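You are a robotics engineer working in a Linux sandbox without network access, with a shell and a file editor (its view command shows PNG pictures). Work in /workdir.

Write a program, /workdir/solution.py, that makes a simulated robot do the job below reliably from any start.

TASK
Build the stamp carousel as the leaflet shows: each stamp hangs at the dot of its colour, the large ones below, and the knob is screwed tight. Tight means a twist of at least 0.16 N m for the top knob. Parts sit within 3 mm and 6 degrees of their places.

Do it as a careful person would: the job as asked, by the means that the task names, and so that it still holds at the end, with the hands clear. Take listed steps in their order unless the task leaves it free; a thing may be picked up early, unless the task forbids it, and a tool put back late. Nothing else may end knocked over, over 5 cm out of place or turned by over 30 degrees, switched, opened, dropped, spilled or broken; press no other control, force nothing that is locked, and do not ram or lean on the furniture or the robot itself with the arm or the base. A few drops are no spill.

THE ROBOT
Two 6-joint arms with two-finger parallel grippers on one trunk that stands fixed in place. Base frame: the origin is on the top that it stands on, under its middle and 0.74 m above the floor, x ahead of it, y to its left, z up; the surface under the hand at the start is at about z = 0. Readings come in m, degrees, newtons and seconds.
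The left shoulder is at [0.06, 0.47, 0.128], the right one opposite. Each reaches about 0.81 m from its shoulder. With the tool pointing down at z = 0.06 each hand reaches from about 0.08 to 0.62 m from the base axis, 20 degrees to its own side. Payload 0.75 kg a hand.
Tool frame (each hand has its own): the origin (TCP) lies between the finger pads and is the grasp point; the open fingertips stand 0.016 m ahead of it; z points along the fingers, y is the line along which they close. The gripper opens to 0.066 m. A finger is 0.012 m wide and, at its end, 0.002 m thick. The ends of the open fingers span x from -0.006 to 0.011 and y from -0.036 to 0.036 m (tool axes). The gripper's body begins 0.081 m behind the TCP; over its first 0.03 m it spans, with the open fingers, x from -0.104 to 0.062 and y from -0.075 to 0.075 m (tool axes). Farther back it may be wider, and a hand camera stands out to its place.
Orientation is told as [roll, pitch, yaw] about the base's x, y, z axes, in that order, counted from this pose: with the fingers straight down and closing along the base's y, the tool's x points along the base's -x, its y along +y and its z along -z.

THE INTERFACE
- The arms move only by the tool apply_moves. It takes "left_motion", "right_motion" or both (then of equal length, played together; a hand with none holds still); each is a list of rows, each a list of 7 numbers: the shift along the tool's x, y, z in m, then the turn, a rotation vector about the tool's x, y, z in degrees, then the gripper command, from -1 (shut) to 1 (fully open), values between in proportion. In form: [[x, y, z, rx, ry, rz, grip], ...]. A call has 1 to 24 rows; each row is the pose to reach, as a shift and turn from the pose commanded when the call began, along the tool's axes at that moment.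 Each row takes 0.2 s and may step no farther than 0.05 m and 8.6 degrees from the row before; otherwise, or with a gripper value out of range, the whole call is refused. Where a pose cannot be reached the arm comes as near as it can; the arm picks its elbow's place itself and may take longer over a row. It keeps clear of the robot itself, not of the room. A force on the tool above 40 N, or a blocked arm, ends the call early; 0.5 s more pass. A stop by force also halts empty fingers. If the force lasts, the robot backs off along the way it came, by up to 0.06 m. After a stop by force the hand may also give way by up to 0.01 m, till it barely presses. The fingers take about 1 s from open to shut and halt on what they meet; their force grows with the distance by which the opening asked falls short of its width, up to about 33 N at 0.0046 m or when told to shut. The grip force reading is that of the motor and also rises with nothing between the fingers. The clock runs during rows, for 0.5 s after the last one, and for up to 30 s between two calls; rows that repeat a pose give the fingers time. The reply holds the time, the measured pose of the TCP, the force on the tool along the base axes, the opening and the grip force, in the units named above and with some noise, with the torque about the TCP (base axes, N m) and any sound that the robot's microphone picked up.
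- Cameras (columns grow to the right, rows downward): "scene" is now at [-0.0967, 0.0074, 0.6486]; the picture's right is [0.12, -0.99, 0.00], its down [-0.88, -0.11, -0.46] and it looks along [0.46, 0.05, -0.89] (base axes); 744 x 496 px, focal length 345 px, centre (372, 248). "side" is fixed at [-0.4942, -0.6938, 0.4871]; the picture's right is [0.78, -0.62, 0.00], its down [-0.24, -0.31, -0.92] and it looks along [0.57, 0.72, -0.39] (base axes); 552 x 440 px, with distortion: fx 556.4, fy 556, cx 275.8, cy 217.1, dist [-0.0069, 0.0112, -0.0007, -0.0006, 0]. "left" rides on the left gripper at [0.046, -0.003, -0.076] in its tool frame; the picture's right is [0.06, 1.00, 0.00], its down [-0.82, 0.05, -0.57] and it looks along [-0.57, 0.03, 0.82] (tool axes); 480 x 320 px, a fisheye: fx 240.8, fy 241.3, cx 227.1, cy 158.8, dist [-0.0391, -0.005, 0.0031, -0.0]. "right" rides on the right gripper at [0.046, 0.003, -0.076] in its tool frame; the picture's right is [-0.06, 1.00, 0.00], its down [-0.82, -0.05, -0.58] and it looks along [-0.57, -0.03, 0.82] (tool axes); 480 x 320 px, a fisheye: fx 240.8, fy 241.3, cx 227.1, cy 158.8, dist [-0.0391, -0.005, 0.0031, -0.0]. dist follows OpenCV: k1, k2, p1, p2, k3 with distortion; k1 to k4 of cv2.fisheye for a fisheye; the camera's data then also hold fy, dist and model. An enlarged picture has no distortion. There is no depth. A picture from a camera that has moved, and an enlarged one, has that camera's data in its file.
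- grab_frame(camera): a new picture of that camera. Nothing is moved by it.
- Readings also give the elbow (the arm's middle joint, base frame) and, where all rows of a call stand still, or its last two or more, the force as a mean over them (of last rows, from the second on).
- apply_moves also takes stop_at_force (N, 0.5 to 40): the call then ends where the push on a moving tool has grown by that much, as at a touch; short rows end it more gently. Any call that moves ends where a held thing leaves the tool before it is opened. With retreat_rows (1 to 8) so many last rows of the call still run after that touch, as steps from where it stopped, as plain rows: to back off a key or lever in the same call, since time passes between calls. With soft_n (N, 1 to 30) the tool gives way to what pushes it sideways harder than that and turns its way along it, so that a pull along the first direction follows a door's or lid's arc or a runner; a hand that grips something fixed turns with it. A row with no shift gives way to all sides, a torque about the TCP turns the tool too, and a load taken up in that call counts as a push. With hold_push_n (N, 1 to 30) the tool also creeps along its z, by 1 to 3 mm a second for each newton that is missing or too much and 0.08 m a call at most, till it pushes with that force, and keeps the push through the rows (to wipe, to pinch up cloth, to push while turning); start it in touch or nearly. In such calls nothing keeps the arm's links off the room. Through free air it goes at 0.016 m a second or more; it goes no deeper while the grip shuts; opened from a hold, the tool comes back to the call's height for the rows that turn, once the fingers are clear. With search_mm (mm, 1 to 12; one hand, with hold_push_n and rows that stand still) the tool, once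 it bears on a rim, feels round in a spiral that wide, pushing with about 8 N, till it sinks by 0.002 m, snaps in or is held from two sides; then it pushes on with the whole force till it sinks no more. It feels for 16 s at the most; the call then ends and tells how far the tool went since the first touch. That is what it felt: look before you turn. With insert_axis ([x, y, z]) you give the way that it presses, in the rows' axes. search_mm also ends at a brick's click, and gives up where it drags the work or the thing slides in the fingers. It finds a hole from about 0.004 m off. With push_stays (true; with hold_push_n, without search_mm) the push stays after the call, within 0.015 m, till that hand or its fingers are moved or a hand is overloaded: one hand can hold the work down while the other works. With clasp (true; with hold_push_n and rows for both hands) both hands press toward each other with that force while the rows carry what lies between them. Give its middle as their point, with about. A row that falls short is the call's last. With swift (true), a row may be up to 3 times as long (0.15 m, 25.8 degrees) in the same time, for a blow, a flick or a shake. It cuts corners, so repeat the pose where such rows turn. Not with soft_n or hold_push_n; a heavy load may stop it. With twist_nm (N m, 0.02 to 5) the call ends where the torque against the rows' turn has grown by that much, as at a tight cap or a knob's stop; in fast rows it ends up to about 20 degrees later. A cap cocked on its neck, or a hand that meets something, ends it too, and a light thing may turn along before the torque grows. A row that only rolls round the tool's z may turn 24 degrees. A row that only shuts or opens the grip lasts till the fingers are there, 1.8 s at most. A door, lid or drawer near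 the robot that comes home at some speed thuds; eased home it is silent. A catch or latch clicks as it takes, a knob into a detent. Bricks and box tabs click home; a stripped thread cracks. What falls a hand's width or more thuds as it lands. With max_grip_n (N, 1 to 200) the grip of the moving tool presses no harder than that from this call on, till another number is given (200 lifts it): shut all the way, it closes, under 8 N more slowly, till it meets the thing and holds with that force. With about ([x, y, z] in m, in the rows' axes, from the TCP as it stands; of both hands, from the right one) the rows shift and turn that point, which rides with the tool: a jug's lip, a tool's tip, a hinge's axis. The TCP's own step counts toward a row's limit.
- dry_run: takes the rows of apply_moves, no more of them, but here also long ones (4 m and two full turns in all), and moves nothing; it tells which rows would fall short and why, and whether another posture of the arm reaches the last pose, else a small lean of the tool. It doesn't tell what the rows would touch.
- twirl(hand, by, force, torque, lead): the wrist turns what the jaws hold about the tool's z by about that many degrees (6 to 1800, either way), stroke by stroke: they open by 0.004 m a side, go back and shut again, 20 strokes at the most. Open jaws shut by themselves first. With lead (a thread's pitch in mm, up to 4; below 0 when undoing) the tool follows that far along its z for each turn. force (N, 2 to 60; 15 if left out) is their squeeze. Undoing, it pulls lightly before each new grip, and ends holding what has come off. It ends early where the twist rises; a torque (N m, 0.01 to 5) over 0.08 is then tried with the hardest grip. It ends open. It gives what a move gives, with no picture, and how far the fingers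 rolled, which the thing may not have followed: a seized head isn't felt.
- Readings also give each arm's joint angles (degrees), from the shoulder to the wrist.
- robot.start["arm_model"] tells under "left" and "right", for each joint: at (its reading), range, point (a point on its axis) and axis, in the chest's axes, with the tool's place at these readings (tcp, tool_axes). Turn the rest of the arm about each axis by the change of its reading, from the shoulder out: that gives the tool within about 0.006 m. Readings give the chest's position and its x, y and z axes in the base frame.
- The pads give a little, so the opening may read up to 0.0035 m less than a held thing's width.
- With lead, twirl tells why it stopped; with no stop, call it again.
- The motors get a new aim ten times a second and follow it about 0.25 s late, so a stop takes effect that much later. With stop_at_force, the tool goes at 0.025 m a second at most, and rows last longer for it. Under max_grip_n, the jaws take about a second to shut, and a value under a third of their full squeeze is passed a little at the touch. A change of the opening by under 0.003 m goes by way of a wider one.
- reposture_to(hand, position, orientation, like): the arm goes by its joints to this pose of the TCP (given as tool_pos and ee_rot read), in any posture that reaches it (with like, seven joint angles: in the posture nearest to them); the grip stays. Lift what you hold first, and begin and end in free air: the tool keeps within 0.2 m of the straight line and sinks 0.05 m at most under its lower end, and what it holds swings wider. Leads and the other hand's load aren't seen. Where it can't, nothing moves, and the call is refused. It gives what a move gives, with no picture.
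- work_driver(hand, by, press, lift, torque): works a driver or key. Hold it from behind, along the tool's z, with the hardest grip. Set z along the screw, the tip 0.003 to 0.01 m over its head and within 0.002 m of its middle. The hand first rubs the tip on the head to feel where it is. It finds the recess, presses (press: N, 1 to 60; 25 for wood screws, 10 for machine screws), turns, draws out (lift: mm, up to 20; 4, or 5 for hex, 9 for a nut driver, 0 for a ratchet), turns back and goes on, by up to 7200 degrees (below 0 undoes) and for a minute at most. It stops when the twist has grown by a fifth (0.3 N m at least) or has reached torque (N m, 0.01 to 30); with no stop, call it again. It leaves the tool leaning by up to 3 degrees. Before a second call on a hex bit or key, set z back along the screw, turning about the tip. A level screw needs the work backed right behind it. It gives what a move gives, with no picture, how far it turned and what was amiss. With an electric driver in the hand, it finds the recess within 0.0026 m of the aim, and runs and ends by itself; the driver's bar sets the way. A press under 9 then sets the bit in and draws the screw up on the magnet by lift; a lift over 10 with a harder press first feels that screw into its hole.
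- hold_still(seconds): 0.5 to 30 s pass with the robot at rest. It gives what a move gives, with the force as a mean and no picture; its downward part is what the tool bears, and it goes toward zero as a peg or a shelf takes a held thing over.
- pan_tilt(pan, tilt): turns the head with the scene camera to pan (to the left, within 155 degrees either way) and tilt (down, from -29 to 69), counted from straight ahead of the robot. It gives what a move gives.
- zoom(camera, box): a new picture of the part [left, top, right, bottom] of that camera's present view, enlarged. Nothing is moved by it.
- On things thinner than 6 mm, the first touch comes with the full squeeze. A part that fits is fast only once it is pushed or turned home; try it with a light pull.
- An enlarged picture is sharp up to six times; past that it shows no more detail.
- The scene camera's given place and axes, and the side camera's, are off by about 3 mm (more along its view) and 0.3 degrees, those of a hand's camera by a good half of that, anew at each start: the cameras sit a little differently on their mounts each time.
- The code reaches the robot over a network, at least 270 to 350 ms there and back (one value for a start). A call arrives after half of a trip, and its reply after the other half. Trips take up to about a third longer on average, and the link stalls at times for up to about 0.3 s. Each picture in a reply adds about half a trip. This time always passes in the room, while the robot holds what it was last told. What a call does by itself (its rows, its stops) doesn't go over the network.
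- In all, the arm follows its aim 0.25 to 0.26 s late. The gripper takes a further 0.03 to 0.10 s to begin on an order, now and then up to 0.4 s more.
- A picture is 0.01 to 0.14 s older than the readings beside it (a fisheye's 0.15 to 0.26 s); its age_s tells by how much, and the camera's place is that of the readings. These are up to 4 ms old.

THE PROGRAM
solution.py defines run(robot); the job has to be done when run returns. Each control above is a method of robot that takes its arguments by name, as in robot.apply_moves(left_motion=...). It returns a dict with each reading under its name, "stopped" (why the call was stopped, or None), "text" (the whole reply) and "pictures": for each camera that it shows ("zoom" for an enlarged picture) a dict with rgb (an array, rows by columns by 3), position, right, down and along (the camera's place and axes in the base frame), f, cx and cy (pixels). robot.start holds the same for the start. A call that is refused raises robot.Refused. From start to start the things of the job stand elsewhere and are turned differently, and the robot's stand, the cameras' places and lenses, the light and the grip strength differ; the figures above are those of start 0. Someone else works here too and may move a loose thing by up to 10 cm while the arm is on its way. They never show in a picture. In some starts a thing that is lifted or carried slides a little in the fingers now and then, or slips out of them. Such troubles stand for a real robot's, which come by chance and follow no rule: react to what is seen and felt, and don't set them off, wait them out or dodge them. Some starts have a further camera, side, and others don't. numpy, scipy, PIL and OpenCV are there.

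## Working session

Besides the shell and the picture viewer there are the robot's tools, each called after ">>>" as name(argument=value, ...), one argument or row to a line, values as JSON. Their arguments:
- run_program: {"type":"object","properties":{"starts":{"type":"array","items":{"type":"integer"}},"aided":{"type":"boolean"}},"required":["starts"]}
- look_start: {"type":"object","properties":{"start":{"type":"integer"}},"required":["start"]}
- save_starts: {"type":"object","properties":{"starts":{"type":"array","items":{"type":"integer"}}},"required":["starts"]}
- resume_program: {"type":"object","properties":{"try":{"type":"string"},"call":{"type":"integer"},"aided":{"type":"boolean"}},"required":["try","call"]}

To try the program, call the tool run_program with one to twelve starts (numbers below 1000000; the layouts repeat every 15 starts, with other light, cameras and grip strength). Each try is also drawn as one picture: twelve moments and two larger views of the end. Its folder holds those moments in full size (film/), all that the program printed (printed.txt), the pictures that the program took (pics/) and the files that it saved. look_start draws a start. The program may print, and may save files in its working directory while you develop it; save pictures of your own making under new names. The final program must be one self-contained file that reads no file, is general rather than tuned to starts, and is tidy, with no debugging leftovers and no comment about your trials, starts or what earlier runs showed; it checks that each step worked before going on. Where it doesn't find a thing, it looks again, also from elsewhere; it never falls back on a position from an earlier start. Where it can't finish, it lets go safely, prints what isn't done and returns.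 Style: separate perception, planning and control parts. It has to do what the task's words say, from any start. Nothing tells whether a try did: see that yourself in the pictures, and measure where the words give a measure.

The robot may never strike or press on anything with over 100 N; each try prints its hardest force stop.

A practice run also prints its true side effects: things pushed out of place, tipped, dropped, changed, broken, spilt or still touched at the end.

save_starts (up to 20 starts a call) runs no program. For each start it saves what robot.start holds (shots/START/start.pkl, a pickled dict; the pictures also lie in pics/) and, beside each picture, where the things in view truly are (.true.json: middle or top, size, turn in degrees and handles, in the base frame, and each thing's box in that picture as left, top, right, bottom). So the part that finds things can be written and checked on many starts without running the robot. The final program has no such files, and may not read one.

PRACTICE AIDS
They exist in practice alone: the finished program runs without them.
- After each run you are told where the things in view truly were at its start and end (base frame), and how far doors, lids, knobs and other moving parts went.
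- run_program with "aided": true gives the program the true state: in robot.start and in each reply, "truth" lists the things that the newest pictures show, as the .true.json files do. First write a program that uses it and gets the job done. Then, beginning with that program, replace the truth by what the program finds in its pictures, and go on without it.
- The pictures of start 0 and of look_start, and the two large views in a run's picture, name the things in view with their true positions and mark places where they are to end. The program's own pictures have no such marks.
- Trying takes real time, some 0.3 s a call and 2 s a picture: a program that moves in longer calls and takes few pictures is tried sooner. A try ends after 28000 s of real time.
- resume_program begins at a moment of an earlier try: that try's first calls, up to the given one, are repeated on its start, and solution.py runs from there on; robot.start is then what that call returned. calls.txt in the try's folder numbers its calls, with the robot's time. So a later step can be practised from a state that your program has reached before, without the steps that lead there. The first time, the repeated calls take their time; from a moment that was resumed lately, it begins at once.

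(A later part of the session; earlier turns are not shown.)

```bash
cd /workdir; cat src/50_survey.py
```

```text
# =============================================================================
# Perception: finding parts on the table
# =============================================================================


def likely_places(view, shape, stance, middle, reach, count):
    """The poses, shifted from stance to within reach of middle, that lie best on the edges."""
    pitch, cell = max(2 * MM, shape.size / 25 if shape.size < 0.2 else 4 * MM), 40
    cells = int(np.ceil(2 * reach / (pitch * cell)))
    ticks = (np.arange(cells * cell) - (cells * cell - 1) / 2) * pitch
    grid = flat(middle) + np.dstack([*np.meshgrid(ticks, ticks), np.zeros((len(ticks),) * 2)])
    blur = max(1.0, 0.6 * pitch * view.focal[0] / norm(middle - view.pose.p))
    field = cv2.GaussianBlur(view.ridges, (0, 0), blur) * blur * 2.5
    field[[0, -1]] = field[:, [0, -1]] = 0
    score = np.zeros(grid.shape[:2], np.float32)
    for row, column in itertools.product(range(0, len(ticks), cell), repeat=2):
        window = np.s_[row:row + cell, column:column + cell]
        centre = grid[window].mean((0, 1))
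        outline = Outline(view, [(shape, stance + centre)])
        if len(outline) < 30:
            continue
        chosen = np.linspace(0, len(outline) - 1, 60).astype(int)
        pixels = view.project(outline.points[chosen, None] + (grid[window] - centre).reshape(-1, 3))
        nx, ny = outline.normals[chosen].T
        match = np.einsum("nmk,kn->nm", sample(field, pixels), [nx * nx - ny * ny, 2 * nx * ny])
        score[window] = np.clip(match, 0, 0.8).mean(0).reshape(cell, cell)
    peaks = score >= cv2.dilate(score, np.ones((9, 9)))
    peaks &= (abs(grid - flat(middle)) < reach).all(2)
    return [(score[peaks][k], stance + grid[peaks][k]) for k in np.argsort(-score[peaks])[:count]]


class Part(Frame):
    """A thing of the job: lost, loose on the table, held by a hand, or fitted to its bearer."""

    def __init__(self, table, kind, bearer=None, colour=None):
        super().__init__(table, Pose(), np.zeros((6, 6)))
        self.kind, self.shape, self.bearer = kind, kind.shape, bearer
        self.colour = colour or kind.colours[0]
        self.name = f"{colour} {kind.name}" if colour else kind.name
        self.lost = True

    @property
    def loose(self):
        return not self.lost and isinstance(self.parent, Anchor)

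    @property
    def held(self):
        return isinstance(self.parent, Tool)

    @property
    def fitted(self):
        return self.parent is self.bearer

    @property
    def standing(self):
        return self.pose.tilt < 40 * DEG

    @property
    def middle(self):
        return self.pose(self.shape.middle)

    @property
    def skin(self):
        return self.pose(self.shape.skin)

    @property
    def handle(self):
        """The point by which it is gripped."""
        return self.pose(UP * self.kind.grip_height * MM)

    @property
    def seat(self):
        """The pose in which it is to be let go."""
        if isinstance(self.bearer, Wheel):
            return self.bearer.pose @ Pose(self.bearer.hook(self))
        return self.bearer.pose @ Pose(UP * self.kind.seat * MM)

    @property
    def misfit(self):
        """How far its handle is from where it is to be let go."""
        return self.handle - self.seat(UP * self.kind.grip_height * MM)

    def sway(self, shift, angle):
        """Covariance of a shift, and a turn about the handle."""
        carry = carry_twist(self.handle, self.pose.p)
        return carry @ spread(shift, angle) @ carry.T

    def turn_over(self):
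        """Counts the other end of a sleeve as its top."""
        self.local = self.local @ Pose(2 * self.shape.middle, turn([np.pi, 0, 0]))
        self.loosen(spread(1, 1))


class Wheel(Part):
    """A wheel with the stamps that belong on it; dots tells each slot's colour."""

    def __init__(self, table, kind, bearer, stamp_kind):
        super().__init__(table, kind, bearer)
        self.stamps = [Part(table, stamp_kind, self, colour) for colour in stamp_kind.colours]
        self.dots, self.dots_known = list(stamp_kind.colours), False
        self.plate = self.shape.pieces["plate"]

    def slot(self, stamp):
        """The direction of a stamp's slot in the wheel's frame."""
        return heading(2 * np.pi * self.dots.index(stamp.colour) / len(self.dots))

    def hook(self, stamp):
        """Where a stamp hangs, in the wheel's frame."""
        return self.slot(stamp) * self.plate.seat + UP * (self.plate.thick - HEAD_BOTTOM)

    def holds(self, stamp):
        """Whether a stamp hangs straight at the end of its slot."""
        return (stamp.fitted and norm(stamp.misfit[:2]) < 2.3 * MM
                and abs(stamp.misfit[2]) < 3 * MM and stamp.local.tilt < 4.5 * DEG)

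    def spin(self, angle):
        self.local = self.local @ Pose(R=turn(UP * angle))
        self.loosen(spread(0, [0, 0, 2 * bool(angle)]))

    def read_dots(self, view, outline):
        """Learns the dots' colours; later, tells from them whether it has spun by whole slots."""
        count = len(self.dots)
        unlike = np.zeros((count, count))
        for k in range(count):
            rim = self.pose(self.shape.pieces[f"dot{k}"].points)
            if (outline.names == f"dot{k}").sum() >= 0.9 * len(rim):
                seen = view.paint(rim, rim.mean(0))
                unlike[k] = [colour_gap(seen, name) for name in self.dots]
        if not self.dots_known:
            self.dots = [self.dots[k] for k in linear_sum_assignment(unlike)[1]]
            self.dots_known = True
            return False
        costs = np.array([np.trace(np.roll(unlike, -k, axis=1)) for k in range(count)])
        spun = int(np.argmin(costs)) if costs.min() < costs[0] - 0.25 else 0
        self.spin(-2 * np.pi * spun / count)
        return spun > 0


class World:
    """Everything that is known about the robot's hands, its cameras and the parts."""

    TILE = 0.16
    TILES = [np.array([x, y, 0.0]) for x in (0.11, -0.03, 0.36)
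             for y in (0, -0.24, 0.24, -0.48, 0.48)]

    def __init__(self, robot):
        self.belief = Belief()
        self.table = table = Anchor(self.belief, Pose())
        self.tools = {hand: Tool(self.belief, robot.start, hand) for hand in ("left", "right")}
        self.cameras = {hand: Camera(robot, hand, tool, spread(2, 0.2))
                        for hand, tool in self.tools.items()}
        head = Anchor(self.belief, View(robot.start["pictures"]["scene"]).pose)
        self.overhead = Camera(robot, "scene", head, spread([3, 3, 6], 0.35))
        self.fixtures = list(MAST)
        self.foot, self.leaflet = Part(table, FOOT), Part(table, LEAFLET)
        self.short_sleeve, self.long_sleeve, self.knob = (
            Part(table, kind, self.foot) for kind in (SHORT_SLEEVE, LONG_SLEEVE, KNOB))
        self.large_wheel = Wheel(table, LARGE_WHEEL, self.foot, LARGE_STAMP)
        self.small_wheel = Wheel(table, SMALL_WHEEL, self.foot, SMALL_STAMP)
        self.wheels = [self.large_wheel, self.small_wheel]
        self.parts = [frame for frame in self.belief.frames if isinstance(frame, Part)]
        self.kit = [part for part in self.parts if part is not self.leaflet]
        self.searched = False

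    @property
    def clock(self):
        return max(tool.clock for tool in self.tools.values())

    def solids(self, without=()):
        """(shape, pose) of the fixtures, the hands and the parts whose place is known."""
        hands = [(hand_shape(tool.width), tool.pose) for tool in self.tools.values()
                 if tool not in without]
        return self.fixtures + hands + [(part.shape, part.pose) for part in self.parts
                                        if not part.lost and part not in without]

    def lose(self, part):
        part.place(self.table, part.pose, np.zeros((6, 6)))
        part.lost, self.searched = True, False

    @property
    def missing(self):
        return [part for part in self.kit if part.lost]

    # -- following parts that are roughly where they are expected

    def screens(self, view, middle, size, without=()):
        """The solids that may hide some of a ball in a view."""
        tool = view.camera.parent
        solids = self.solids([tool, *without])
        if isinstance(tool, Tool):
            solids.append((Fingers(tool.width), tool.pose))
        ray = middle - view.pose.p
        return [(shape, pose) for shape, pose in solids
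                for other in [pose(shape.middle) - view.pose.p]
                if norm(other) - shape.size < norm(ray) + size
                and norm(unit(other) - unit(ray)) < size / norm(ray) + shape.size / norm(other)]

    def relate(self, view, frames, origin, size):
        """How frames move against the camera with the state's errors, and the doubt of that."""
        slopes = np.mean([f.slopes(origin) for f in frames], axis=0) - view.camera.slopes(origin)
        ray = origin - view.pose.p
        doubt = slopes @ self.belief.cov @ slopes.T + spread(0.2, 0.4 * MM / size / DEG)
        doubt[:3, :3] += np.outer(ray, ray) * (0.3 * MM / size) ** 2
        return slopes, doubt

    def accept(self, view, frames, fit, size):
        """Takes a fit into the belief."""
        slopes, before = self.relate(view, frames, fit.guess.p, size)
        after = np.linalg.inv(np.linalg.inv(before) + fit.info)
        step = after @ np.linalg.solve(fit.cov, fit.step)
        self.belief.correct(slopes, step, before, after)
        view.pose = view.camera.pose

    def sight(self, view, *parts, slack=None, least=0.55):
        """Fits parts to a view as one group; the fit, or None if they don't show there.

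        slack is a further doubt about a single part, tried if it shows poorly where it should be.
        """
        guess = Pose(np.mean([part.pose.p for part in parts], axis=0))
        middle = np.mean([part.middle for part in parts], axis=0)
        size = max(norm(part.middle - middle) + part.shape.size for part in parts)
        things = [(part.shape, part.pose + -guess.p) for part in parts]
        screens = self.screens(view, middle, size, parts)
        doubt = self.relate(view, parts, guess.p, size)[1]
        fit = fit_pose(view, things, guess, doubt, screens)
        strained = fit.step @ np.linalg.solve(doubt, fit.step) > 20
        if slack is not None and (fit.share < 0.85 or strained):
            other = fit_pose(view, things, guess, doubt + slack, screens, tries=5)
            if other.share >= max(least, fit.share + (-0.02 if strained else 0.08)):
                parts[0].loosen(slack)
                fit = other
        if fit.share < least or fit.support < (15 if parts[0].held else 25):
            return None
        self.accept(view, parts, fit, size)
        return fit

    def match(self, view, part, pose, cov, without=()):
        """Fits a part near a pose in a view, without taking it into the belief."""
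        screens = self.screens(view, pose(part.shape.middle), part.shape.size, [part, *without])
        return fit_pose(view, [(part.shape, Pose())], pose, cov, screens, tries=1)

    def unseen(self, parts):
        """Those parts that the head should see at their places, and does not."""
        view = parts and self.overhead.view(np.vstack([part.skin for part in parts]), 0.01)
        fits = [self.match(view, part, part.pose, spread([2.5, 2.5, 2], 1)) for part in parts]
        return [part for part, fit in zip(parts, fits) if len(fit.outline) > 35 and fit.share < 0.6]

    def sight_wheel(self, view, wheel):
        """Follows a wheel on the post; whether it shows, turned about as expected."""
        wheel.loosen(spread(0.05, [0.4, 0.4, 1]))
        self.foot.loosen(spread([0.3, 0.3, 0], 0))
        fit = self.sight(view, wheel, slack=spread(0.1, [0.5, 0.5, 5]), least=0.5)
        return bool(fit) and not wheel.read_dots(view, fit.outline)

    def review_carousel(self):
        """Finds the foot and the wheels on it again, after they may have been pushed or spun."""
        foot, view = self.foot, self.overhead.view(self.foot.skin, 0.04)
        foot.loosen(spread([1, 1, 0], 0))
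        if not self.sight(view, foot, slack=spread([4, 4, 0], 0)):
            view = self.overhead.view(foot.skin, 0.12)
            self.sight(view, foot, *(part for part in self.kit if part.parent is foot),
                       slack=spread([40, 40, 0], 0), least=0.4)
        for wheel in reversed(self.wheels):
            if wheel.fitted:
                best = max((self.match(view, wheel, wheel.pose @ stance, spread(2, [1, 1, 2]),
                                       wheel.stamps) for stance in wheel.kind.stances),
                           key=lambda fit: fit.support)
                wheel.spin(best.pose.yaw - wheel.pose.yaw)
                wheel.read_dots(view, best.outline)
                self.sight_wheel(view, wheel)

    def sight_fingers(self, hand):
        """Finds how a hand's camera sits from the fingers in its picture."""
        tool = self.tools[hand]
        fingers = Fingers(tool.width)
        view = self.cameras[hand].view(tool.pose(fingers.edges(None)[0]), 3 * MM)
        fit = fit_pose(view, [(fingers, Pose())], tool.pose,
                       self.relate(view, [tool], tool.pose.p, 1.0)[1])
        if fit.share > 0.6:
            self.accept(view, [tool], fit, 1.0)
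        return fit.share > 0.6

    # -- finding parts that may be anywhere

    def find_leaflet(self, view):
        """Finds the leaflet roughly, so that the hands can keep off it."""
        score, pose = max((place for stance in LEAFLET.stances for place in likely_places(
            view, LEAFLET.shape, stance, np.array([0.36, 0, 0]), 0.24, 1)), key=lambda p: p[0])
        self.leaflet.place(self.table, pose, np.zeros((6, 6)))
        self.leaflet.lost = score < 0.36

    def search_table(self, undisturbed=False):
        """Looks over the table for the missing parts, tile by tile."""
        tiles = list(self.TILES)
        while tiles and self.missing:
            tiles.sort(key=lambda tile: 0 if undisturbed else norm(tile - self.missing[0].pose.p))
            middle = tiles.pop(0) + UP * BOARD_TOP * (1 if undisturbed else 0.5)
            view = self.overhead.view(middle + UP * 0.022, self.TILE + 0.01)
            self.spot(view, self.missing, middle, self.TILE, undisturbed)

    def search(self):
        """Looks for missing parts on their seats, on the table and on top of the wheels."""
        self.searched = True
        for part in self.missing:
            if part.bearer and not part.bearer.lost and norm(part.misfit[:2]) < 0.1:
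                self.spot(self.overhead.view(part.seat(part.shape.skin), 0.02), [part],
                          part.seat.p, 0.006, undisturbed=True)
                if not part.lost:
                    part.attach(part.bearer)
        self.search_table()
        for wheel in self.wheels:
            if wheel.fitted and self.missing:
                self.spot(self.overhead.view(wheel.skin, 0.03), self.missing,
                          wheel.pose(UP * wheel.plate.thick), wheel.plate.radius + 0.02)

    def spot(self, view, parts, middle, reach, undisturbed=False):
        """Finds lost parts that rest at the level of middle, and within reach of it, in a view.

        Undisturbed parts stand at just that level; others may lie, and be a little higher or lower.
        """
        for toppled in (False,) if undisturbed else (False, True):
            finds = []
            for kind in dict.fromkeys(part.kind for part in parts if part.lost):
                alike = [part for part in parts if part.lost and part.kind is kind]
                level, give = (0, 0.3) if kind is FOOT else (middle[2], 0.5 if undisturbed else 5)
                stances = [s + UP * level for s in (kind.toppled if toppled else kind.stances)]
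                cov = spread([100, 100, give], [0.4 * give, 0.4 * give, 10 * (len(stances) > 1)])
                finds += [(self.merit(view, part, fit), part, fit, cov)
                          for fit in self.fits(view, alike, stances, middle, reach, give)
                          for part in alike]
            for merit, part, fit, cov in sorted(finds, key=lambda find: -find[0]):
                if merit > 0.58 and part.lost and self.vacant(fit.pose(part.shape.skin)):
                    self.enter(view, part, fit, cov)

    def fits(self, view, alike, stances, middle, reach, give):
        """Fits of parts of one kind at their likeliest places in a view."""
        shape, count = alike[0].shape, len(alike) + 3 + len(stances) // 4
        places = [place for stance in stances
                  for place in likely_places(view, shape, stance, middle, reach, 16)]
        places = (pose for score, pose in sorted(places, key=lambda place: -place[0])
                  if score > 0.27 and self.vacant(pose(shape.skin)))
        angle = min(2.5 * MM / shape.size / DEG, 5)
        cov = spread([1.5, 1.5, 2], np.maximum([angle / 3, angle / 3, angle], 0.7 * give))
        return [self.match(view, alike[0], pose, cov) for pose in itertools.islice(places, count)]

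    def vacant(self, skin):
        """Whether a part with this surface would keep out of all that is known."""
        return gaps(skin, self.solids()).min() > -3.5 * MM

    @staticmethod
    def merit(view, part, fit):
        """How well a fit suits a part, by its edges and its colour."""
        whole = len(part.shape.edges(fit.pose.inv()(view.pose.p))[0])
        if fit.support < part.kind.least_shown * whole:
            return 0
        if part.colour is None:
            return fit.share
        rim = fit.outline.points[fit.outline.names == "body"]
        if len(rim) < 12:
            return 0
        seen = view.paint(rim, fit.pose(part.shape.pieces["body"].middle))
        rivals = METALS if part.colour in METALS else part.kind.colours
        if min(rivals, key=partial(colour_gap, seen)) != part.colour:
            return 0
        return fit.share - colour_gap(seen, part.colour)

    def enter(self, view, part, fit, cov):
        """Takes a part as found."""
        part.place(self.table, fit.guess, cov)
        part.lost = False
        self.accept(view, [part], fit, part.shape.size)
        if isinstance(part, Wheel):
            part.read_dots(view, fit.outline)
```

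```bash
cd /workdir; cat src/60_planning.py src/70_arm.py
```

```text
# =============================================================================
# Planning: grasps, routes and the order of the stamps
# =============================================================================

HOVER = UP * 0.03
UNFIT = 10.0
OPEN_WIDTH = 0.066
FINGERTIPS = np.array([3, 0, 12]) * MM


def opening_for(width):
    return min(width + 15 * MM, OPEN_WIDTH)


def carrying(hold, place, towards):
    """The tool's pose that has a part, held at hold, at a place, with the hand facing towards."""
    stood = hold.inv()
    spin = towards - bearing(np.cross(stood.R[:, 1], UP))
    return Pose(place.p, turn(swing(UP, place.axis)) @ turn(UP * spin)) @ stood


def joint_steps(chain, a, b, pitch, angle):
    """Even steps from joint angles a to b, that one included."""
    count = int(max(norm(chain.pose(a).p - chain.pose(b).p) / pitch, abs(b - a).max() / angle)) + 1
    return [a + (b - a) * (k + 1) / count for k in range(count)]


class Planner:
    """Weighs poses and ways of one hand among the things as they now stand.

    A cost near 0 is comfortable; from UNFIT on, something would be hit or is out of reach.
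    """

    ROOM_BEHIND = {"left": 0.165, "right": 0.27}
    BASE = Shape(plinth=Lathe([(109, 0), (109, 65)]), shoulder=Lathe([(73, 65), (73, 150)]),
                 motors=Lathe([(60, 150), (60, 180)]))
    FOREARM_RADIUS = 32 * MM

    def __init__(self, world, hand, width=None, load=None, hold=None, ignoring=(), margin=0.012):
        self.tool, self.margin = world.tools[hand], margin
        self.chain, self.room = self.tool.chain, self.ROOM_BEHIND[hand]
        self.solids = world.solids([self.tool, load, *ignoring])
        self.hand = hand_shape(width or self.tool.width).skin
        self.skin = self.hand
        if load is not None:
            self.hold = hold or load.local
            self.skin = np.vstack([self.hand, self.hold(load.shape.skin)])
        self.floor = (BOARD_TOP + 4 * MM) * (self.skin[:, 2] < -0.06)

    def facing(self, point):
        return bearing(point - self.chain.shoulder)

    def strain(self, q):
        """The cost of nearing joint limits, straight joints, the room behind or barred postures."""
        slack = np.r_[np.minimum(q - self.chain.limits[:, 0], self.chain.limits[:, 1] - q),
                      q[4] - 10 * DEG, q[2] - self.chain.crook - 14 * DEG,
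                      [norm(q - barred) - 2.5 * DEG for barred in self.tool.barred]] / (5 * DEG)
        behind = self.chain.upper * np.sin(-q[1]) * abs(np.sin(q[0]))
        return (np.maximum(1 - np.r_[slack, (self.room - behind) / 0.02 + 0.5], 0) ** 2).sum()

    def clearances(self, path):
        """How far the hand, its load and the forearm keep from things, at some joint angles."""
        points = np.vstack([self.tool.pose_at(q)(self.skin) for q in path])
        height = points[:, 2].reshape(len(path), -1) - self.floor
        forearm = np.vstack([np.linspace(*self.chain.links(q + self.tool.offsets)[2][2:4], 10)
                             for q in path])
        return np.min([gap.reshape(len(path), -1).min(1) for gap in (
            gaps(points, self.solids), 3 * height + 0.6 * self.margin,
            gaps(forearm, self.solids, 0.08) - self.FOREARM_RADIUS)], axis=0)

    def costs(self, path):
        """The cost of each of some joint angles."""
        read = np.vstack([self.chain.pose(q)(self.hand) for q in path]) - flat(self.chain.shoulder)
        own = self.BASE.gap(read).reshape(len(path), -1).min(1)
        return UNFIT * (np.maximum(1 - self.clearances(path) / self.margin, 0) ** 2
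                        + np.maximum(0.7 - own / 0.014, 0) ** 2 + [self.strain(q) for q in path])

    def cost(self, *poses):
        """The cost of taking some poses, with a liking for an unrolled wrist and a short reach."""
        path = [self.tool.joints(pose) for pose in poses]
        stretch = max(norm(flat(poses[0].p - self.chain.shoulder)) - 0.5, 0)
        return self.costs(path).max() + 0.5 * path[0][3] ** 2 + 0.3 * path[0][5] ** 2 + 6 * stretch

    def best_facing(self, *places):
        """The cost and the bearing with which the hand best has its load at some places."""
        bearings = self.facing(places[0].p) + np.arange(-120, 121, 15) * DEG
        return min((self.cost(*(carrying(self.hold, place, towards) for place in places)), towards)
                   for towards in bearings)

    def best_goal(self, goals):
        """The cost, bearing and point that suit best to stand the load at one of some goals."""
        best = (np.inf, None, None)
        for dislike, point in sorted(goals, key=lambda goal: goal[0]):
            if dislike + 0.3 < best[0]:
                cost, towards = self.best_facing(Pose(point + UP * 2 * MM), Pose(point + HOVER))
                best = min(best, (cost + dislike, towards, point), key=lambda choice: choice[0])
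        return best

    def route(self, goal):
        """Joint angles at the corners of the cheapest way to a pose, over what stands between."""
        def lifted(pose):
            out = unit(flat(pose.p - self.chain.shoulder))
            shifts = [UP * rise + out * away for rise in (0.025, 0.05, 0.08, 0.12, 0.18)
                      for away in (0, 0.04, -0.05)]
            return [self.tool.joints(pose + shift) for shift in [0 * UP, *shifts]]

        def length(a, b):
            return norm(self.chain.pose(a).p - self.chain.pose(b).p)

        def leg(a, b):
            costs = self.costs(joint_steps(self.chain, a, b, 0.011, 6 * DEG))
            return length(a, b) + 0.1 * costs.sum()

        ups, downs = lifted(self.tool.pose), lifted(goal)
        start, end = ups[0], downs[0]
        ups = [(leg(start, q), q) for q in ups]
        downs = [(leg(end, q), q) for q in downs]
        best, least = None, np.inf
        for (first, a), (last, b) in sorted(itertools.product(ups, downs),
                                            key=lambda pair: pair[0][0] + pair[1][0]):
            if first + last + length(a, b) < least:
                cost = first + last + leg(a, b)
                if cost < least:
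                    best, least = [a, b, end], cost
        return best


@dataclass
class Grasp:
    """A way to take a part: the tool's pose, the width between the jaws, and the way off."""

    dislike: float
    pose: Pose
    width: float
    way_off: np.ndarray

    @property
    def poised(self):
        return self.pose + self.way_off


def standing_grasps(part, facing, leans):
    """Ways to take a standing part by its handle."""
    lean_to, kind = turn(swing(UP, part.pose.axis)), part.kind
    for (rank, lean), yaw in itertools.product(enumerate(leans), range(-165, 166, 15)):
        R = lean_to @ leaning(facing + yaw * DEG, lean * DEG)
        for dislike, pad in ((0, kind.pad), (1.2, kind.pad + [3 * MM, 0, 0])):
            yield Grasp(dislike + 0.15 * rank, Pose(part.handle - R @ pad, R),
                        kind.grip_width * MM, HOVER)


def low_grasps(point, width, towards, leans, dislike=0):
    """Grasps at a point just above the table, with the fingers leaning to a bearing."""
    for (rank, lean), side in itertools.product(enumerate(leans), (1, -1)):
        R = leaning(towards + np.pi * (side < 0), side * lean * DEG)
        yield Grasp(dislike + 0.15 * rank, Pose(point - R @ FINGERTIPS, R), width, -0.035 * R[:, 2])


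def righting_grasps(kind, pose):
    """Ways to take a part that lies at a pose such that it can be stood up."""
    return low_grasps(pose(UP * kind.grip_height * MM), kind.grip_width * MM, bearing(-pose.axis),
                      (42, 52, 34, 26))


def shifting_grasps(part):
    """Ways to take a lying part across a thick piece or by its ends, only to lay it elsewhere."""
    towards, leans = bearing(part.pose.axis), (0, 20, -20, 35, -35, 50, -50)
    for name, piece in part.shape.pieces.items():
        if name in ("body", "base"):
            yield from low_grasps(part.pose(piece.middle), 2 * piece.r.max(), towards, leans)
    yield from low_grasps(part.middle, 2 * part.shape.middle[2], towards + np.pi / 2, leans, 2)


def plan_grasp(world, hands, part, leans=(), goals=None):
    """The best (hand, grasp) to take a part, or None.

    Goals are (dislike, point); the part must then be fit to be stood at one of them.
    """
    tools, options, onward = list(world.tools.values()), [], {}

    @cache
    def planner(hand, width):
        return Planner(world, hand, opening_for(width), ignoring=[part, *tools], margin=0.008)

    for hand in hands:
        facing = bearing(part.handle - world.tools[hand].chain.shoulder)
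        grasps = (standing_grasps(part, facing, leans) if part.standing else
                  righting_grasps(part.kind, part.pose) if goals else shifting_grasps(part))
        options += [(g.dislike + planner(hand, g.width).cost(g.pose, g.poised), hand, g)
                    for g in grasps]
    best, least = None, UNFIT
    for cost, hand, grasp in sorted(options, key=lambda option: option[0]):
        hold = grasp.pose.inv() @ part.pose
        alike = (hand, *hold.p.round(3))
        if cost < least and goals and alike not in onward:
            laden = Planner(world, hand, opening_for(grasp.width), part, hold, tools)
            onward[alike] = laden.best_goal(goals)[0]
        if cost + onward.get(alike, 0) < least:
            best, least = (hand, grasp), cost + onward.get(alike, 0)
    return best


def resting_place(world, part, opening, spots):
    """The pose in which to put down a held part: standing, or else lying fit to be righted."""
    laden = Planner(world, part.parent.hand, opening, part)
    rooms = gaps(np.array([spot + UP * 0.02 for _, spot in spots]), laden.solids)
    spots = [(dislike + norm(spot - part.pose.p) + 3 * UNFIT * (room < 0.025), spot)
             for (dislike, spot), room in zip(spots, rooms)]
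    cost, towards, spot = laden.best_goal(spots)
    if cost < UNFIT or part.standing:
        return carrying(part.local, Pose(spot), towards) @ part.local
    bare = Planner(world, part.parent.hand, opening_for(part.kind.grip_width * MM), ignoring=[part])
    places = []
    for (dislike, spot), yaw in itertools.product(spots, upright(*range(0, 360, 30))):
        skin = yaw(part.skin)
        place = yaw @ part.pose + (spot - flat(yaw(part.middle)) - UP * skin[:, 2].min())
        pose, again = place @ part.local.inv(), next(righting_grasps(part.kind, place))
        places.append((dislike + laden.cost(pose, pose + HOVER)
                       + 0.3 * min(bare.cost(again.pose, again.poised), UNFIT), place))
    return min(places, key=lambda choice: choice[0])[1]


def lookouts(world, hand, point):
    """Poses from which a hand's camera sees a point on the table from different sides."""
    planner = Planner(world, hand, margin=0.025)
    for side in (0, 50, -50):
        towards = planner.facing(point) + side * DEG
        poses = (Pose(flat(point) - back * heading(towards) + UP * height, leaning(towards, 0))
                 for back, height in ((0.06, 0.1), (0.1, 0.11), (0.1, 0.17), (0.12, 0.23)))
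        yield from itertools.islice((pose for pose in poses if planner.cost(pose) < 3), 1)


class Hanging:
    """Plans how a hand brings stamps to a wheel, turning it from one slot to the next."""

    ARC = 55 * DEG
    ENTRY_ARC = 71.5 * DEG
    RAISED = 9 * MM

    def __init__(self, world, hand, wheel):
        self.world, self.wheel = world, wheel
        self.station = bearing(world.tools[hand].chain.shoulder - wheel.pose.p)
        base = wheel.stamps[0].shape.pieces["base"].r.max()
        self.outside = wheel.plate.radius + base + 8 * MM

    def angle(self, stamp):
        """How far a stamp's slot is turned from the side that faces the arm."""
        return wrap(bearing(self.wheel.pose.R @ self.wheel.slot(stamp)) - self.station)

    def place(self, angle, radius, raised=RAISED):
        """A stamp's pose at an angle and radius, raised above the height at which it hangs."""
        level = Pose(self.wheel.pose.p, turn(swing(UP, self.wheel.pose.axis)))
        return level @ Pose(radius * heading(self.station + angle)
                            + UP * (self.wheel.plate.thick - HEAD_BOTTOM + raised))

    def entry_costs(self, stamp):
        """The cost of bringing a stamp up to its slot, as a function of that slot's angle."""
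        solids = self.world.solids([stamp, self.wheel, *self.world.tools.values(),
                                    *(other for other in self.wheel.stamps if other.fitted)])
        angles = np.linspace(-self.ENTRY_ARC, self.ENTRY_ARC, 29)
        least = [gaps(np.vstack([self.place(angle, radius)(stamp.shape.skin)
                                 for radius in (self.outside, self.wheel.plate.radius)]),
                      solids).min() for angle in angles]
        costs = UNFIT * np.maximum(1 - (np.array(least) - 0.003) / 0.009, 0) ** 2 + angles ** 2

        def cost(angle):
            too_far = UNFIT + 3 * abs(wrap(angle))
            return np.interp(wrap(angle), angles, costs, too_far, too_far)

        return cost

    def next_stamp(self, stamps):
        """The cost of the stamp whose slot stands best, and that stamp."""
        return min(((self.entry_costs(stamp)(self.angle(stamp)), stamp) for stamp in stamps),
                   key=lambda choice: choice[0])

    def cranking(self, stamp):
        """How to turn a slot to the arm: a hung stamp to turn by and the one to bring, or None."""
        def apart(one, other):
            return abs(wrap(self.angle(one) - self.angle(other)))

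        hung = [other for other in self.wheel.stamps if other.fitted or other.held]
        near = [other for other in hung if abs(self.angle(other)) < 2 * self.ARC]
        leader = min(hung, key=partial(apart, stamp), default=None)
        if not near or apart(stamp, leader) > 2 * self.ARC:
            return None
        crank = min(near, key=partial(apart, leader))
        return crank, stamp if crank is leader else leader

    def reachable(self, stamp):
        return abs(self.angle(stamp)) < self.ENTRY_ARC or self.cranking(stamp) is not None

    def release_angle(self, stamp, later):
        """The angle to which to turn a stamp's slot so that one of the later ones stands well."""
        now = self.angle(stamp)
        slots = [(self.entry_costs(other), self.angle(other) - now) for other in later]
        return min(np.linspace(-self.ARC, self.ARC, 45), key=lambda angle: angle ** 2 + min(
            (cost(apart + angle) for cost, apart in slots), default=9 * (angle - now) ** 2))


# =============================================================================
# Control: one arm with its gripper and camera
# =============================================================================


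class Setback(Exception):
    """A step did not work as planned."""


class Arm:
    """Moves a hand to true poses, making up for sag and friction in the joints."""

    SAG = np.array([0, -0.165, -0.19, -0.5, -0.6, 0]) * DEG
    FRICTION = np.array([0.26, 0.14, 0.04, 0.05, 0.1, 0.12]) * DEG
    FRICTION_PER_LOAD = np.array([0, 0.078, 0.12, 0, 0, 0]) * DEG

    def __init__(self, robot, world, hand):
        self.robot, self.world, self.hand = robot, world, hand
        self.tool, self.camera = world.tools[hand], world.cameras[hand]
        self.chain = self.tool.chain
        self.command = self.tool.reading
        self.in_step = False
        self.opening = self.girth = OPEN_WIDTH
        self.trim = np.zeros(6)
        self.twist = 0.0

    @property
    def pose(self):
        return self.tool.pose

    @property
    def load(self):
        return next((part for part in self.world.parts if part.parent is self.tool), None)

    def upheld(self, q, drive=0):
        """The angles to command so that joints moving in the sense of drive come to rest at q."""
        load = self.chain.loads(q)
        return q + self.SAG * load + drive * (self.FRICTION + self.FRICTION_PER_LOAD * abs(load))

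    def resync(self):
        """Makes the commanded pose known again; only in free air."""
        if not self.in_step:
            pose = self.chain.pose(self.upheld(self.tool.q))
            angles = Rotation.from_matrix(pose.R @ TOOL_DOWN).as_euler("xyz", degrees=True)
            self.tool.read(self.robot.reposture_to(hand=self.hand, position=pose.p.tolist(),
                                                   orientation=angles.tolist()))
            self.command, self.in_step = pose, True

    def rows(self, commands):
        """The argument that gives the robot poses as the motors read them, one row each."""
        grip = float(np.clip(2 * self.opening / OPEN_WIDTH - 1, -1, 1))
        rows, last = [], np.zeros(3)
        for pose in commands:
            step = self.command.inv() @ pose
            short_way = rotvec(step.R) / DEG
            last = min(short_way, short_way - 360 * unit(short_way), key=lambda v: norm(v - last))
            rows.append([*step.p.tolist(), *last.tolist(), grip])
        return {f"{self.hand}_motion": rows}

    def hindrance(self, reply, commands):
        """What a reply tells of a row that failed, if any; that row's posture is then barred."""
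        failed = re.search(r"(?:stopped in |\()row (\d+)(?:: .*short by| \().*", reply["text"])
        if failed:
            self.tool.barred.append(self.chain.joints(commands[:int(failed[1])][-1]))
        return reply.get("stopped") or (failed and f"the {self.hand} arm falls short {failed[0]}")

    def send(self, commands, **options):
        """Plays poses, and raises a setback if the move is cut short or the load is lost."""
        for batch in itertools.batched(commands, 24):
            reply = self.robot.apply_moves(**self.rows(batch), **options)
            self.tool.read(reply)
            self.command = batch[-1]
            self.twist = -np.dot(reply[f"{self.hand}_ft_torque"], self.tool.reading.axis)
            trouble = self.hindrance(reply, batch)
            if trouble or norm(self.command.p - self.tool.reading.p) > 0.04:
                trouble = trouble or f"the {self.hand} arm has not followed"
                self.command, self.in_step = self.chain.pose(self.upheld(self.tool.q)), False
            if (part := self.load) and not self.feels_part():
                trouble = f"the {part.name} slipped out of the {self.hand} hand"
                self.world.lose(part)
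                self.open_for(self.girth)
            if trouble:
                self.tool.read(self.robot.apply_moves(**self.rows([self.command])))
                raise Setback(trouble)

    @contextmanager
    def leaving_by(self, way):
        """Backs the hand out through the poses of way() if what is done within fails."""
        try:
            yield
        except Setback:
            self.glide(*way())
            raise

    def follow(self, path, **options):
        """Goes through motor angles, one row each."""
        commands, last, drive = [self.command], self.tool.q, np.zeros(6)
        for q in path:
            drive = np.clip(drive + (q - last) / (0.04 * DEG), -1, 1)
            aim = self.chain.pose(self.upheld(q, drive) + self.trim)
            commands += commands[-1].towards(aim, 0.045, 8.4 * DEG)
            last = q
        self.send(commands[1:], **options)

    def travel(self, goal, margin=0.015):
        """Goes to a pose by a way that keeps the hand and its load clear."""
        width = self.tool.width if self.load else max(self.tool.width, self.opening)
        for _ in range(5):
            corners = Planner(self.world, self.hand, width, self.load, margin=margin).route(goal)
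            path = [q for a, b in itertools.pairwise([self.tool.q, *corners])
                    if abs(b - a).max() > 1e-6
                    for q in joint_steps(self.chain, a, b, 0.025, 7 * DEG)]
            if not path or self.can_follow(path):
                return self.follow(path)
        raise Setback(f"the {self.hand} arm finds no way")

    def can_follow(self, path):
        poses = [self.chain.pose(self.upheld(q)) for q in path[::-(len(path) // 24 + 1)][::-1]]
        return not self.hindrance(self.robot.dry_run(**self.rows(poses)), poses)

    def glide(self, *poses, pace=0.008, **options):
        """Goes along straight lines through poses, at most pace metres a row."""
        self.follow([self.tool.joints(pose) for a, b in itertools.pairwise([self.pose, *poses])
                     for pose in a.towards(b, pace, 5 * DEG)], **options)

    def settle(self, pose, point, sideways, upright, tries=3):
        """Nudges a point of the tool to within so many mm of its place; how far off it stays."""
        goal = pose(point)
        for _ in range(tries):
            now = self.pose
            miss, askew = goal - now(point), now.step_to(pose)[3:]
            if (norm(miss[:2]) < sideways * MM and abs(miss[2]) < upright * MM
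                    and norm(askew) < 1.2 * DEG):
                break
            askew *= max(0, 1 - 0.25 * DEG / max(norm(askew), 1e-9))
            q = self.tool.joints(now.turned(askew, now(point)) + miss)
            self.follow([q])
            self.trim = np.clip(0.8 * self.trim + 0.2 * (q - self.tool.q), -0.3 * DEG, 0.3 * DEG)
        return norm(goal - self.pose(point))

    def roll(self, degrees):
        """Turns the wrist about the fingers' axis."""
        steps = np.linspace(0, degrees, 2 + int(abs(degrees) / 20))[1:]
        self.send([self.command @ Pose(R=turn(UP * step * DEG)) for step in steps])

    def grip(self, opening, force=None):
        self.opening = opening
        self.send([self.command], **({"max_grip_n": force} if force else {}))

    def open_for(self, girth):
        """Has the fingers open, in the next move, for a part that is so wide."""
        self.girth, self.opening = girth, opening_for(girth)

    def release(self):
        self.grip(opening_for(self.girth))

    def feels_part(self):
        """Whether the fingers stand about as far apart as the part is wide."""
        return abs(self.tool.width + 1 * MM - self.girth) < 4 * MM

    def holds_well(self):
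        """Whether the load sits in the fingers about as it is meant to."""
        part = self.load
        askew = min(norm(part.local.axis - leaning(0, lean * DEG)[2]) for lean in part.kind.leans)
        slid = self.pose.inv()(part.handle) - part.kind.pad
        return isinstance(part, Wheel) or (askew < 12 * DEG and norm(slid / [7, 7, 4.5]) < MM)
```

```bash
cd /workdir; cat src/75_handling.py src/90_job.py
```

```text
# =============================================================================
# Control: finding, taking and putting down parts
# =============================================================================

FIRM_GRIP = 25
LIGHT_GRIP = 6
BLOCKED = 5 * MM


class Handler:
    """Finds, takes and puts down parts with both arms."""

    def __init__(self, robot):
        self.robot, self.world = robot, World(robot)
        self.arms = {hand: Arm(robot, self.world, hand) for hand in self.world.tools}
        self.spots = []
        self.stamp_arm = None

    def nearest_arm(self, point):
        return min(self.arms.values(), key=lambda arm: norm(point - arm.chain.shoulder))

    def park(self, but=None):
        """Takes hands out of each other's way and out of the head's view of the parts."""
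        for arm in self.arms.values():
            towards = -np.sign(arm.chain.shoulder[1]) * 25 * DEG
            goal = Pose(flat(arm.chain.shoulder) + 0.25 * heading(towards) + UP * 0.18,
                        leaning(towards, 0))
            if arm.load:
                goal = carrying(arm.load.local, Pose(flat(goal.p) + UP * 0.1), towards)
            if arm is not but and norm(goal.p - arm.pose.p) > 0.02:
                arm.travel(goal, margin=0.025)
                arm.resync()

    # -- looking

    def survey(self):
        """Finds the parts with the head, and lets each hand find its own true place from them."""
        world = self.world
        self.robot.pan_tilt(pan=0, tilt=68)
        for _ in range(2):
            if world.leaflet.lost:
                world.find_leaflet(world.overhead.view())
            world.search_table(undisturbed=True)
            if world.leaflet.lost or world.missing:
                self.park()
        self.find(world.foot)
        for arm in self.arms.values():
            self.orient(arm)
        self.note_places()

    def orient(self, arm):
        world = self.world
        world.sight_fingers(arm.hand)
        parts = [part for part in world.kit if part.loose and part.bearer
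                 and self.nearest_arm(part.pose.p) is arm] or [world.foot]
        towards = bearing(np.mean([part.pose.p for part in parts], axis=0) - arm.chain.shoulder)
        self.park(but=arm)
        for height in (0.135, 0.18):
            arm.travel(Pose(flat(arm.chain.shoulder) + 0.235 * heading(towards) + UP * height,
                            leaning(towards, -8 * DEG)), margin=0.035)
            arm.resync()
            if world.sight(arm.camera.view(), *parts, least=0.45):
                return
        raise Setback(f"the {arm.hand} hand does not see the parts")

    def note_places(self):
        """Notes the pegs, and the level spots that parts leave free for putting others down."""
        world = self.world
        world.fixtures += [(PEG, part.pose) for part in (world.short_sleeve, world.long_sleeve,
                                                         *world.wheels) if part.loose]
        homes = [stamp.pose.p for wheel in world.wheels for stamp in wheel.stamps if stamp.loose]
        if not homes:
            raise Setback("no stamp shows")
        self.spots = [(0, home) for home in homes]
        self.spots += [(5, flat(world.foot.pose.p) + 0.095 * heading(k)) for k in (-0.4, 0, 0.4)]
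        if world.large_wheel.loose:
            self.spots += [(3, world.large_wheel.pose(0.045 * heading(k))) for k in range(6)]
        self.stamp_arm = self.nearest_arm(np.mean(homes, axis=0))

    def take_stock(self, parts):
        """Counts those parts as lost that are no longer at their places."""
        if self.world.unseen(parts):
            self.park()
            for part in self.world.unseen(parts):
                self.world.lose(part)

    def find(self, *wanted):
        """Looks for missing parts with the head; if no wanted one shows, with the hands too."""
        world = self.world
        if all(part.lost for part in wanted) or (world.missing and not world.searched):
            self.park()
            world.search()
        places = [flat(part.pose.p) for part in (wanted[0], world.foot)]
        for place, arm in itertools.product(places, self.arms.values()):
            for pose in lookouts(world, arm.hand, place):
                if not all(part.lost for part in wanted):
                    return
                self.spot_from(arm, pose, place)
        if all(part.lost for part in wanted):
            raise Setback(f"the {wanted[0].name} is nowhere to be seen")

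    def spot_from(self, arm, pose, place):
        if not arm.load:
            self.park(but=arm)
            arm.travel(pose, margin=0.025)
            self.world.spot(arm.camera.view(), self.world.missing, place + UP * BOARD_TOP / 2, 0.12)

    def look_closer(self, part):
        """Looks at a toppled part from the side, for the height and the way that it lies."""
        arm = self.nearest_arm(part.middle)
        if part.kind.reversible and part.pose.axis @ (part.middle - arm.chain.shoulder) < 0:
            part.turn_over()
        self.park(but=arm)
        for pose in lookouts(self.world, arm.hand, part.middle):
            arm.travel(pose, margin=0.02)
            if self.world.sight(arm.camera.view(part.skin, 0.02), part, slack=part.sway(3, 4)):
                return

    def check_load(self, arm, view):
        """Looks how the held part sits in the fingers."""
        part = arm.load
        part.loosen(part.sway(0.3, 0.5))
        if not any(self.world.sight(view, part, slack=part.sway(*slack), least=0.5)
                   for slack in ((3, 6), (5, 15))):
            raise Setback(f"the {part.name} does not show in the fingers")

    # -- taking and putting down

    def fetch(self, part, goal, arms):
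        """Gets a part into one of some arms, held so that it can be stood at a point; that arm.

        A part that lies awkwardly, or beyond these arms, is first put down on a free spot.
        """
        world, kind = self.world, part.kind
        for _ in range(6):
            if part.held:
                arm = self.arms[part.parent.hand]
                if arm in arms and arm.holds_well():
                    return arm
                self.set_down(arm)
            self.find(part)
            if part.fitted:
                raise Setback(f"the {part.name} has dropped into its place")
            if not part.standing:
                self.look_closer(part)
            direct = (part.standing or kind.reversible) and plan_grasp(
                world, [arm.hand for arm in arms], part, kind.leans, [(0, goal)])
            plan = (direct
                    or plan_grasp(world, self.arms, part, (*kind.leans, 25, 45, -25), self.spots)
                    or plan_grasp(world, self.arms, part))
            if not plan:
                world.lose(part)
                break
            arm = self.arms[plan[0]]
            self.take(arm, part, plan[1])
            if not direct:
                self.set_down(arm)
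            elif kind.reversible or isinstance(part, Wheel):
                return arm
            else:
                self.check_load(arm, arm.camera.view(part.skin, 0.015))
        raise Setback(f"there is no way to take the {part.name}")

    def aim(self, arm, part, grasp):
        """Lines the poised hand up with a part by looks from close by; the corrected grasp pose."""
        hold = grasp.pose.inv() @ part.pose
        slack = (spread([4, 4, 1], 3) if isinstance(part, Wheel) else
                 spread([4, 4, 0.1], [0.1, 0.1, 0 if part.standing else 3]))
        for _ in range(3):
            if not self.world.sight(arm.camera.view(part.skin, 0.012), part, slack=slack):
                self.world.lose(part)
                raise Setback(f"the {part.name} is not where it was")
            pose = part.pose @ hold.inv()
            aside = norm(np.cross(pose.p - arm.pose.p, unit(grasp.way_off)))
            if aside > 3 * MM:
                arm.glide(pose + grasp.way_off)
            if aside < 6 * MM:
                break
        return pose

    def take(self, arm, part, grasp, lift=0.022):
        """Takes a part with a grasp, and lifts it."""
        self.park(but=arm)
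        arm.open_for(grasp.width)
        arm.travel(grasp.poised)
        pose = self.aim(arm, part, grasp)
        with arm.leaving_by(lambda: [arm.pose + grasp.way_off]):
            arm.glide(pose + UP * 0.5 * MM)
            if arm.settle(pose, part.kind.pad, 1.3, 1.3) > BLOCKED:
                self.world.lose(part)
                raise Setback(f"the fingers do not get round the {part.name}")
            arm.grip(0, FIRM_GRIP)
            if not arm.feels_part():
                arm.grip(opening_for(max(grasp.width, arm.tool.width - 7 * MM)))
                self.world.lose(part)
                raise Setback(f"the fingers missed the {part.name}")
            part.attach(arm.tool)
            part.local = part.local + [0, -arm.pose.inv()(part.middle)[1], 0]
            part.loosen(part.sway(0.7, 1))
            arm.glide(arm.pose + unit(grasp.way_off) * lift, pace=0.006)

    def set_down(self, arm):
        """Puts the held part down on the best free spot."""
        part = arm.load
        self.park(but=arm)
        place = resting_place(self.world, part, opening_for(arm.girth), self.spots)
        arm.travel(place @ part.local.inv() + HOVER)
        with suppress(Setback):
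            self.check_load(arm, arm.camera.view(part.skin, 0.015))
        pose = place @ part.local.inv()
        arm.glide(pose + UP * 5.5 * MM)
        if arm.pose.p[2] - pose.p[2] > 5.5 * MM + 2 * BLOCKED:
            arm.glide(pose + HOVER)
            self.spots = [(dislike + UNFIT * (norm(flat(spot - part.middle)) < 0.02), spot)
                          for dislike, spot in self.spots]
            raise Setback(f"something is in the way under the {part.name}")
        arm.glide(pose + UP * -0.5 * MM, pace=0.003)
        part.attach(self.world.table)
        part.local = place + flat(part.pose.p - place.p)
        part.loosen(spread([1.5, 1.5, 0.5], [0, 0, 2] if part.standing else 2))
        arm.release()
        arm.glide(arm.pose + UP * 0.02 + arm.pose.axis * -0.02)


class Job:
    """Works through the leaflet, and picks up the work again after a setback."""

    MOST_IDLE_STEPS = 12
    MOST_IDLE_SECONDS = 700

    def __init__(self, robot):
        self.handler = Handler(robot)
        self.world = self.handler.world
        self.troubles = (Setback, robot.Refused, ValueError)
        self.inspected = []
        self.tight = False

    def steps_left(self):
        """(what, how) for each step that is not done, in the leaflet's order."""
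        handler, world = self.handler, self.world
        if not handler.stamp_arm:
            yield "finding the parts", handler.survey
        for sleeve, wheel in zip((world.short_sleeve, world.long_sleeve), world.wheels):
            for part in (sleeve, wheel):
                if not part.fitted:
                    yield f"putting on the {part.name}", partial(self.thread, part)
            names = [stamp.name for stamp in wheel.stamps if not wheel.holds(stamp)]
            if wheel not in self.inspected:
                if names:
                    yield f"hanging the {', '.join(names)}", partial(self.hang_next, wheel)
                yield f"checking the {wheel.name}", partial(self.inspect, wheel)
        if not world.knob.fitted:
            yield "putting on the knob", self.start_knob
        if not self.tight:
            yield "tightening the knob", self.tighten

    def progress(self):
        """A count that grows as the job gets on."""
        return len(self.inspected) + sum(
            part.bearer.holds(part) if isinstance(part.bearer, Wheel) else part.fitted
            for part in self.world.kit)

    def review(self):
        """Steps back and looks at how things now stand."""
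        self.handler.park()
        if not self.world.foot.lost:
            self.world.review_carousel()
        self.handler.take_stock([part for part in self.world.kit if part.loose and part.bearer])

    def thread(self, part):
        self.review()
        Threader(self.handler).thread(part)

    def hang_next(self, wheel):
        Hanger(self.handler, wheel).hang_next()

    def inspect(self, wheel):
        self.review()
        self.handler.take_stock(wheel.stamps)
        if any(stamp.lost for stamp in wheel.stamps):
            raise Setback(f"a stamp is missing from the {wheel.name}")
        self.inspected.append(wheel)

    def start_knob(self):
        Threader(self.handler).stand_knob()

    def tighten(self):
        Tightener(self.handler).tighten()
        self.tight = True

    def recover(self):
        self.review()
        if not self.world.searched:
            self.world.search()

    def finish(self):
        """Puts down whatever is held and takes the hands clear."""
        for _ in range(3):
            with suppress(*self.troubles):
                for arm in self.handler.arms.values():
                    if arm.load:
                        self.handler.set_down(arm)
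                return self.review()

    def report(self):
        """Takes a last look at the carousel and tells how the job stands."""
        fitted = [part for part in self.world.kit if part.fitted]
        left = [what for what, _ in self.steps_left()]
        left += [f"the {part.name} does not show in its place"
                 for part in self.world.unseen(fitted)]
        print(f"Not done: {'; '.join(left)}." if left else "The carousel is built, its knob tight.")

    def attempt(self, after_setback):
        """Tries the next step; whether it went well."""
        try:
            if after_setback:
                self.recover()
            _, step = next(self.steps_left())
            step()
        except self.troubles as trouble:
            print(f"Setback: {trouble}")
            return False
        return True

    def run(self):
        """Takes steps till the job is done or has not got on for long."""
        best, since, idle_steps, went_well = 0, self.world.clock, 0, True
        while (any(self.steps_left()) and idle_steps < self.MOST_IDLE_STEPS
               and self.world.clock - since < self.MOST_IDLE_SECONDS):
            went_well = self.attempt(after_setback=not went_well)
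            idle_steps += 1
            if self.progress() > best:
                best, since, idle_steps = self.progress(), self.world.clock, 0
        self.finish()
        self.report()


def run(robot):
    Job(robot).run()
```

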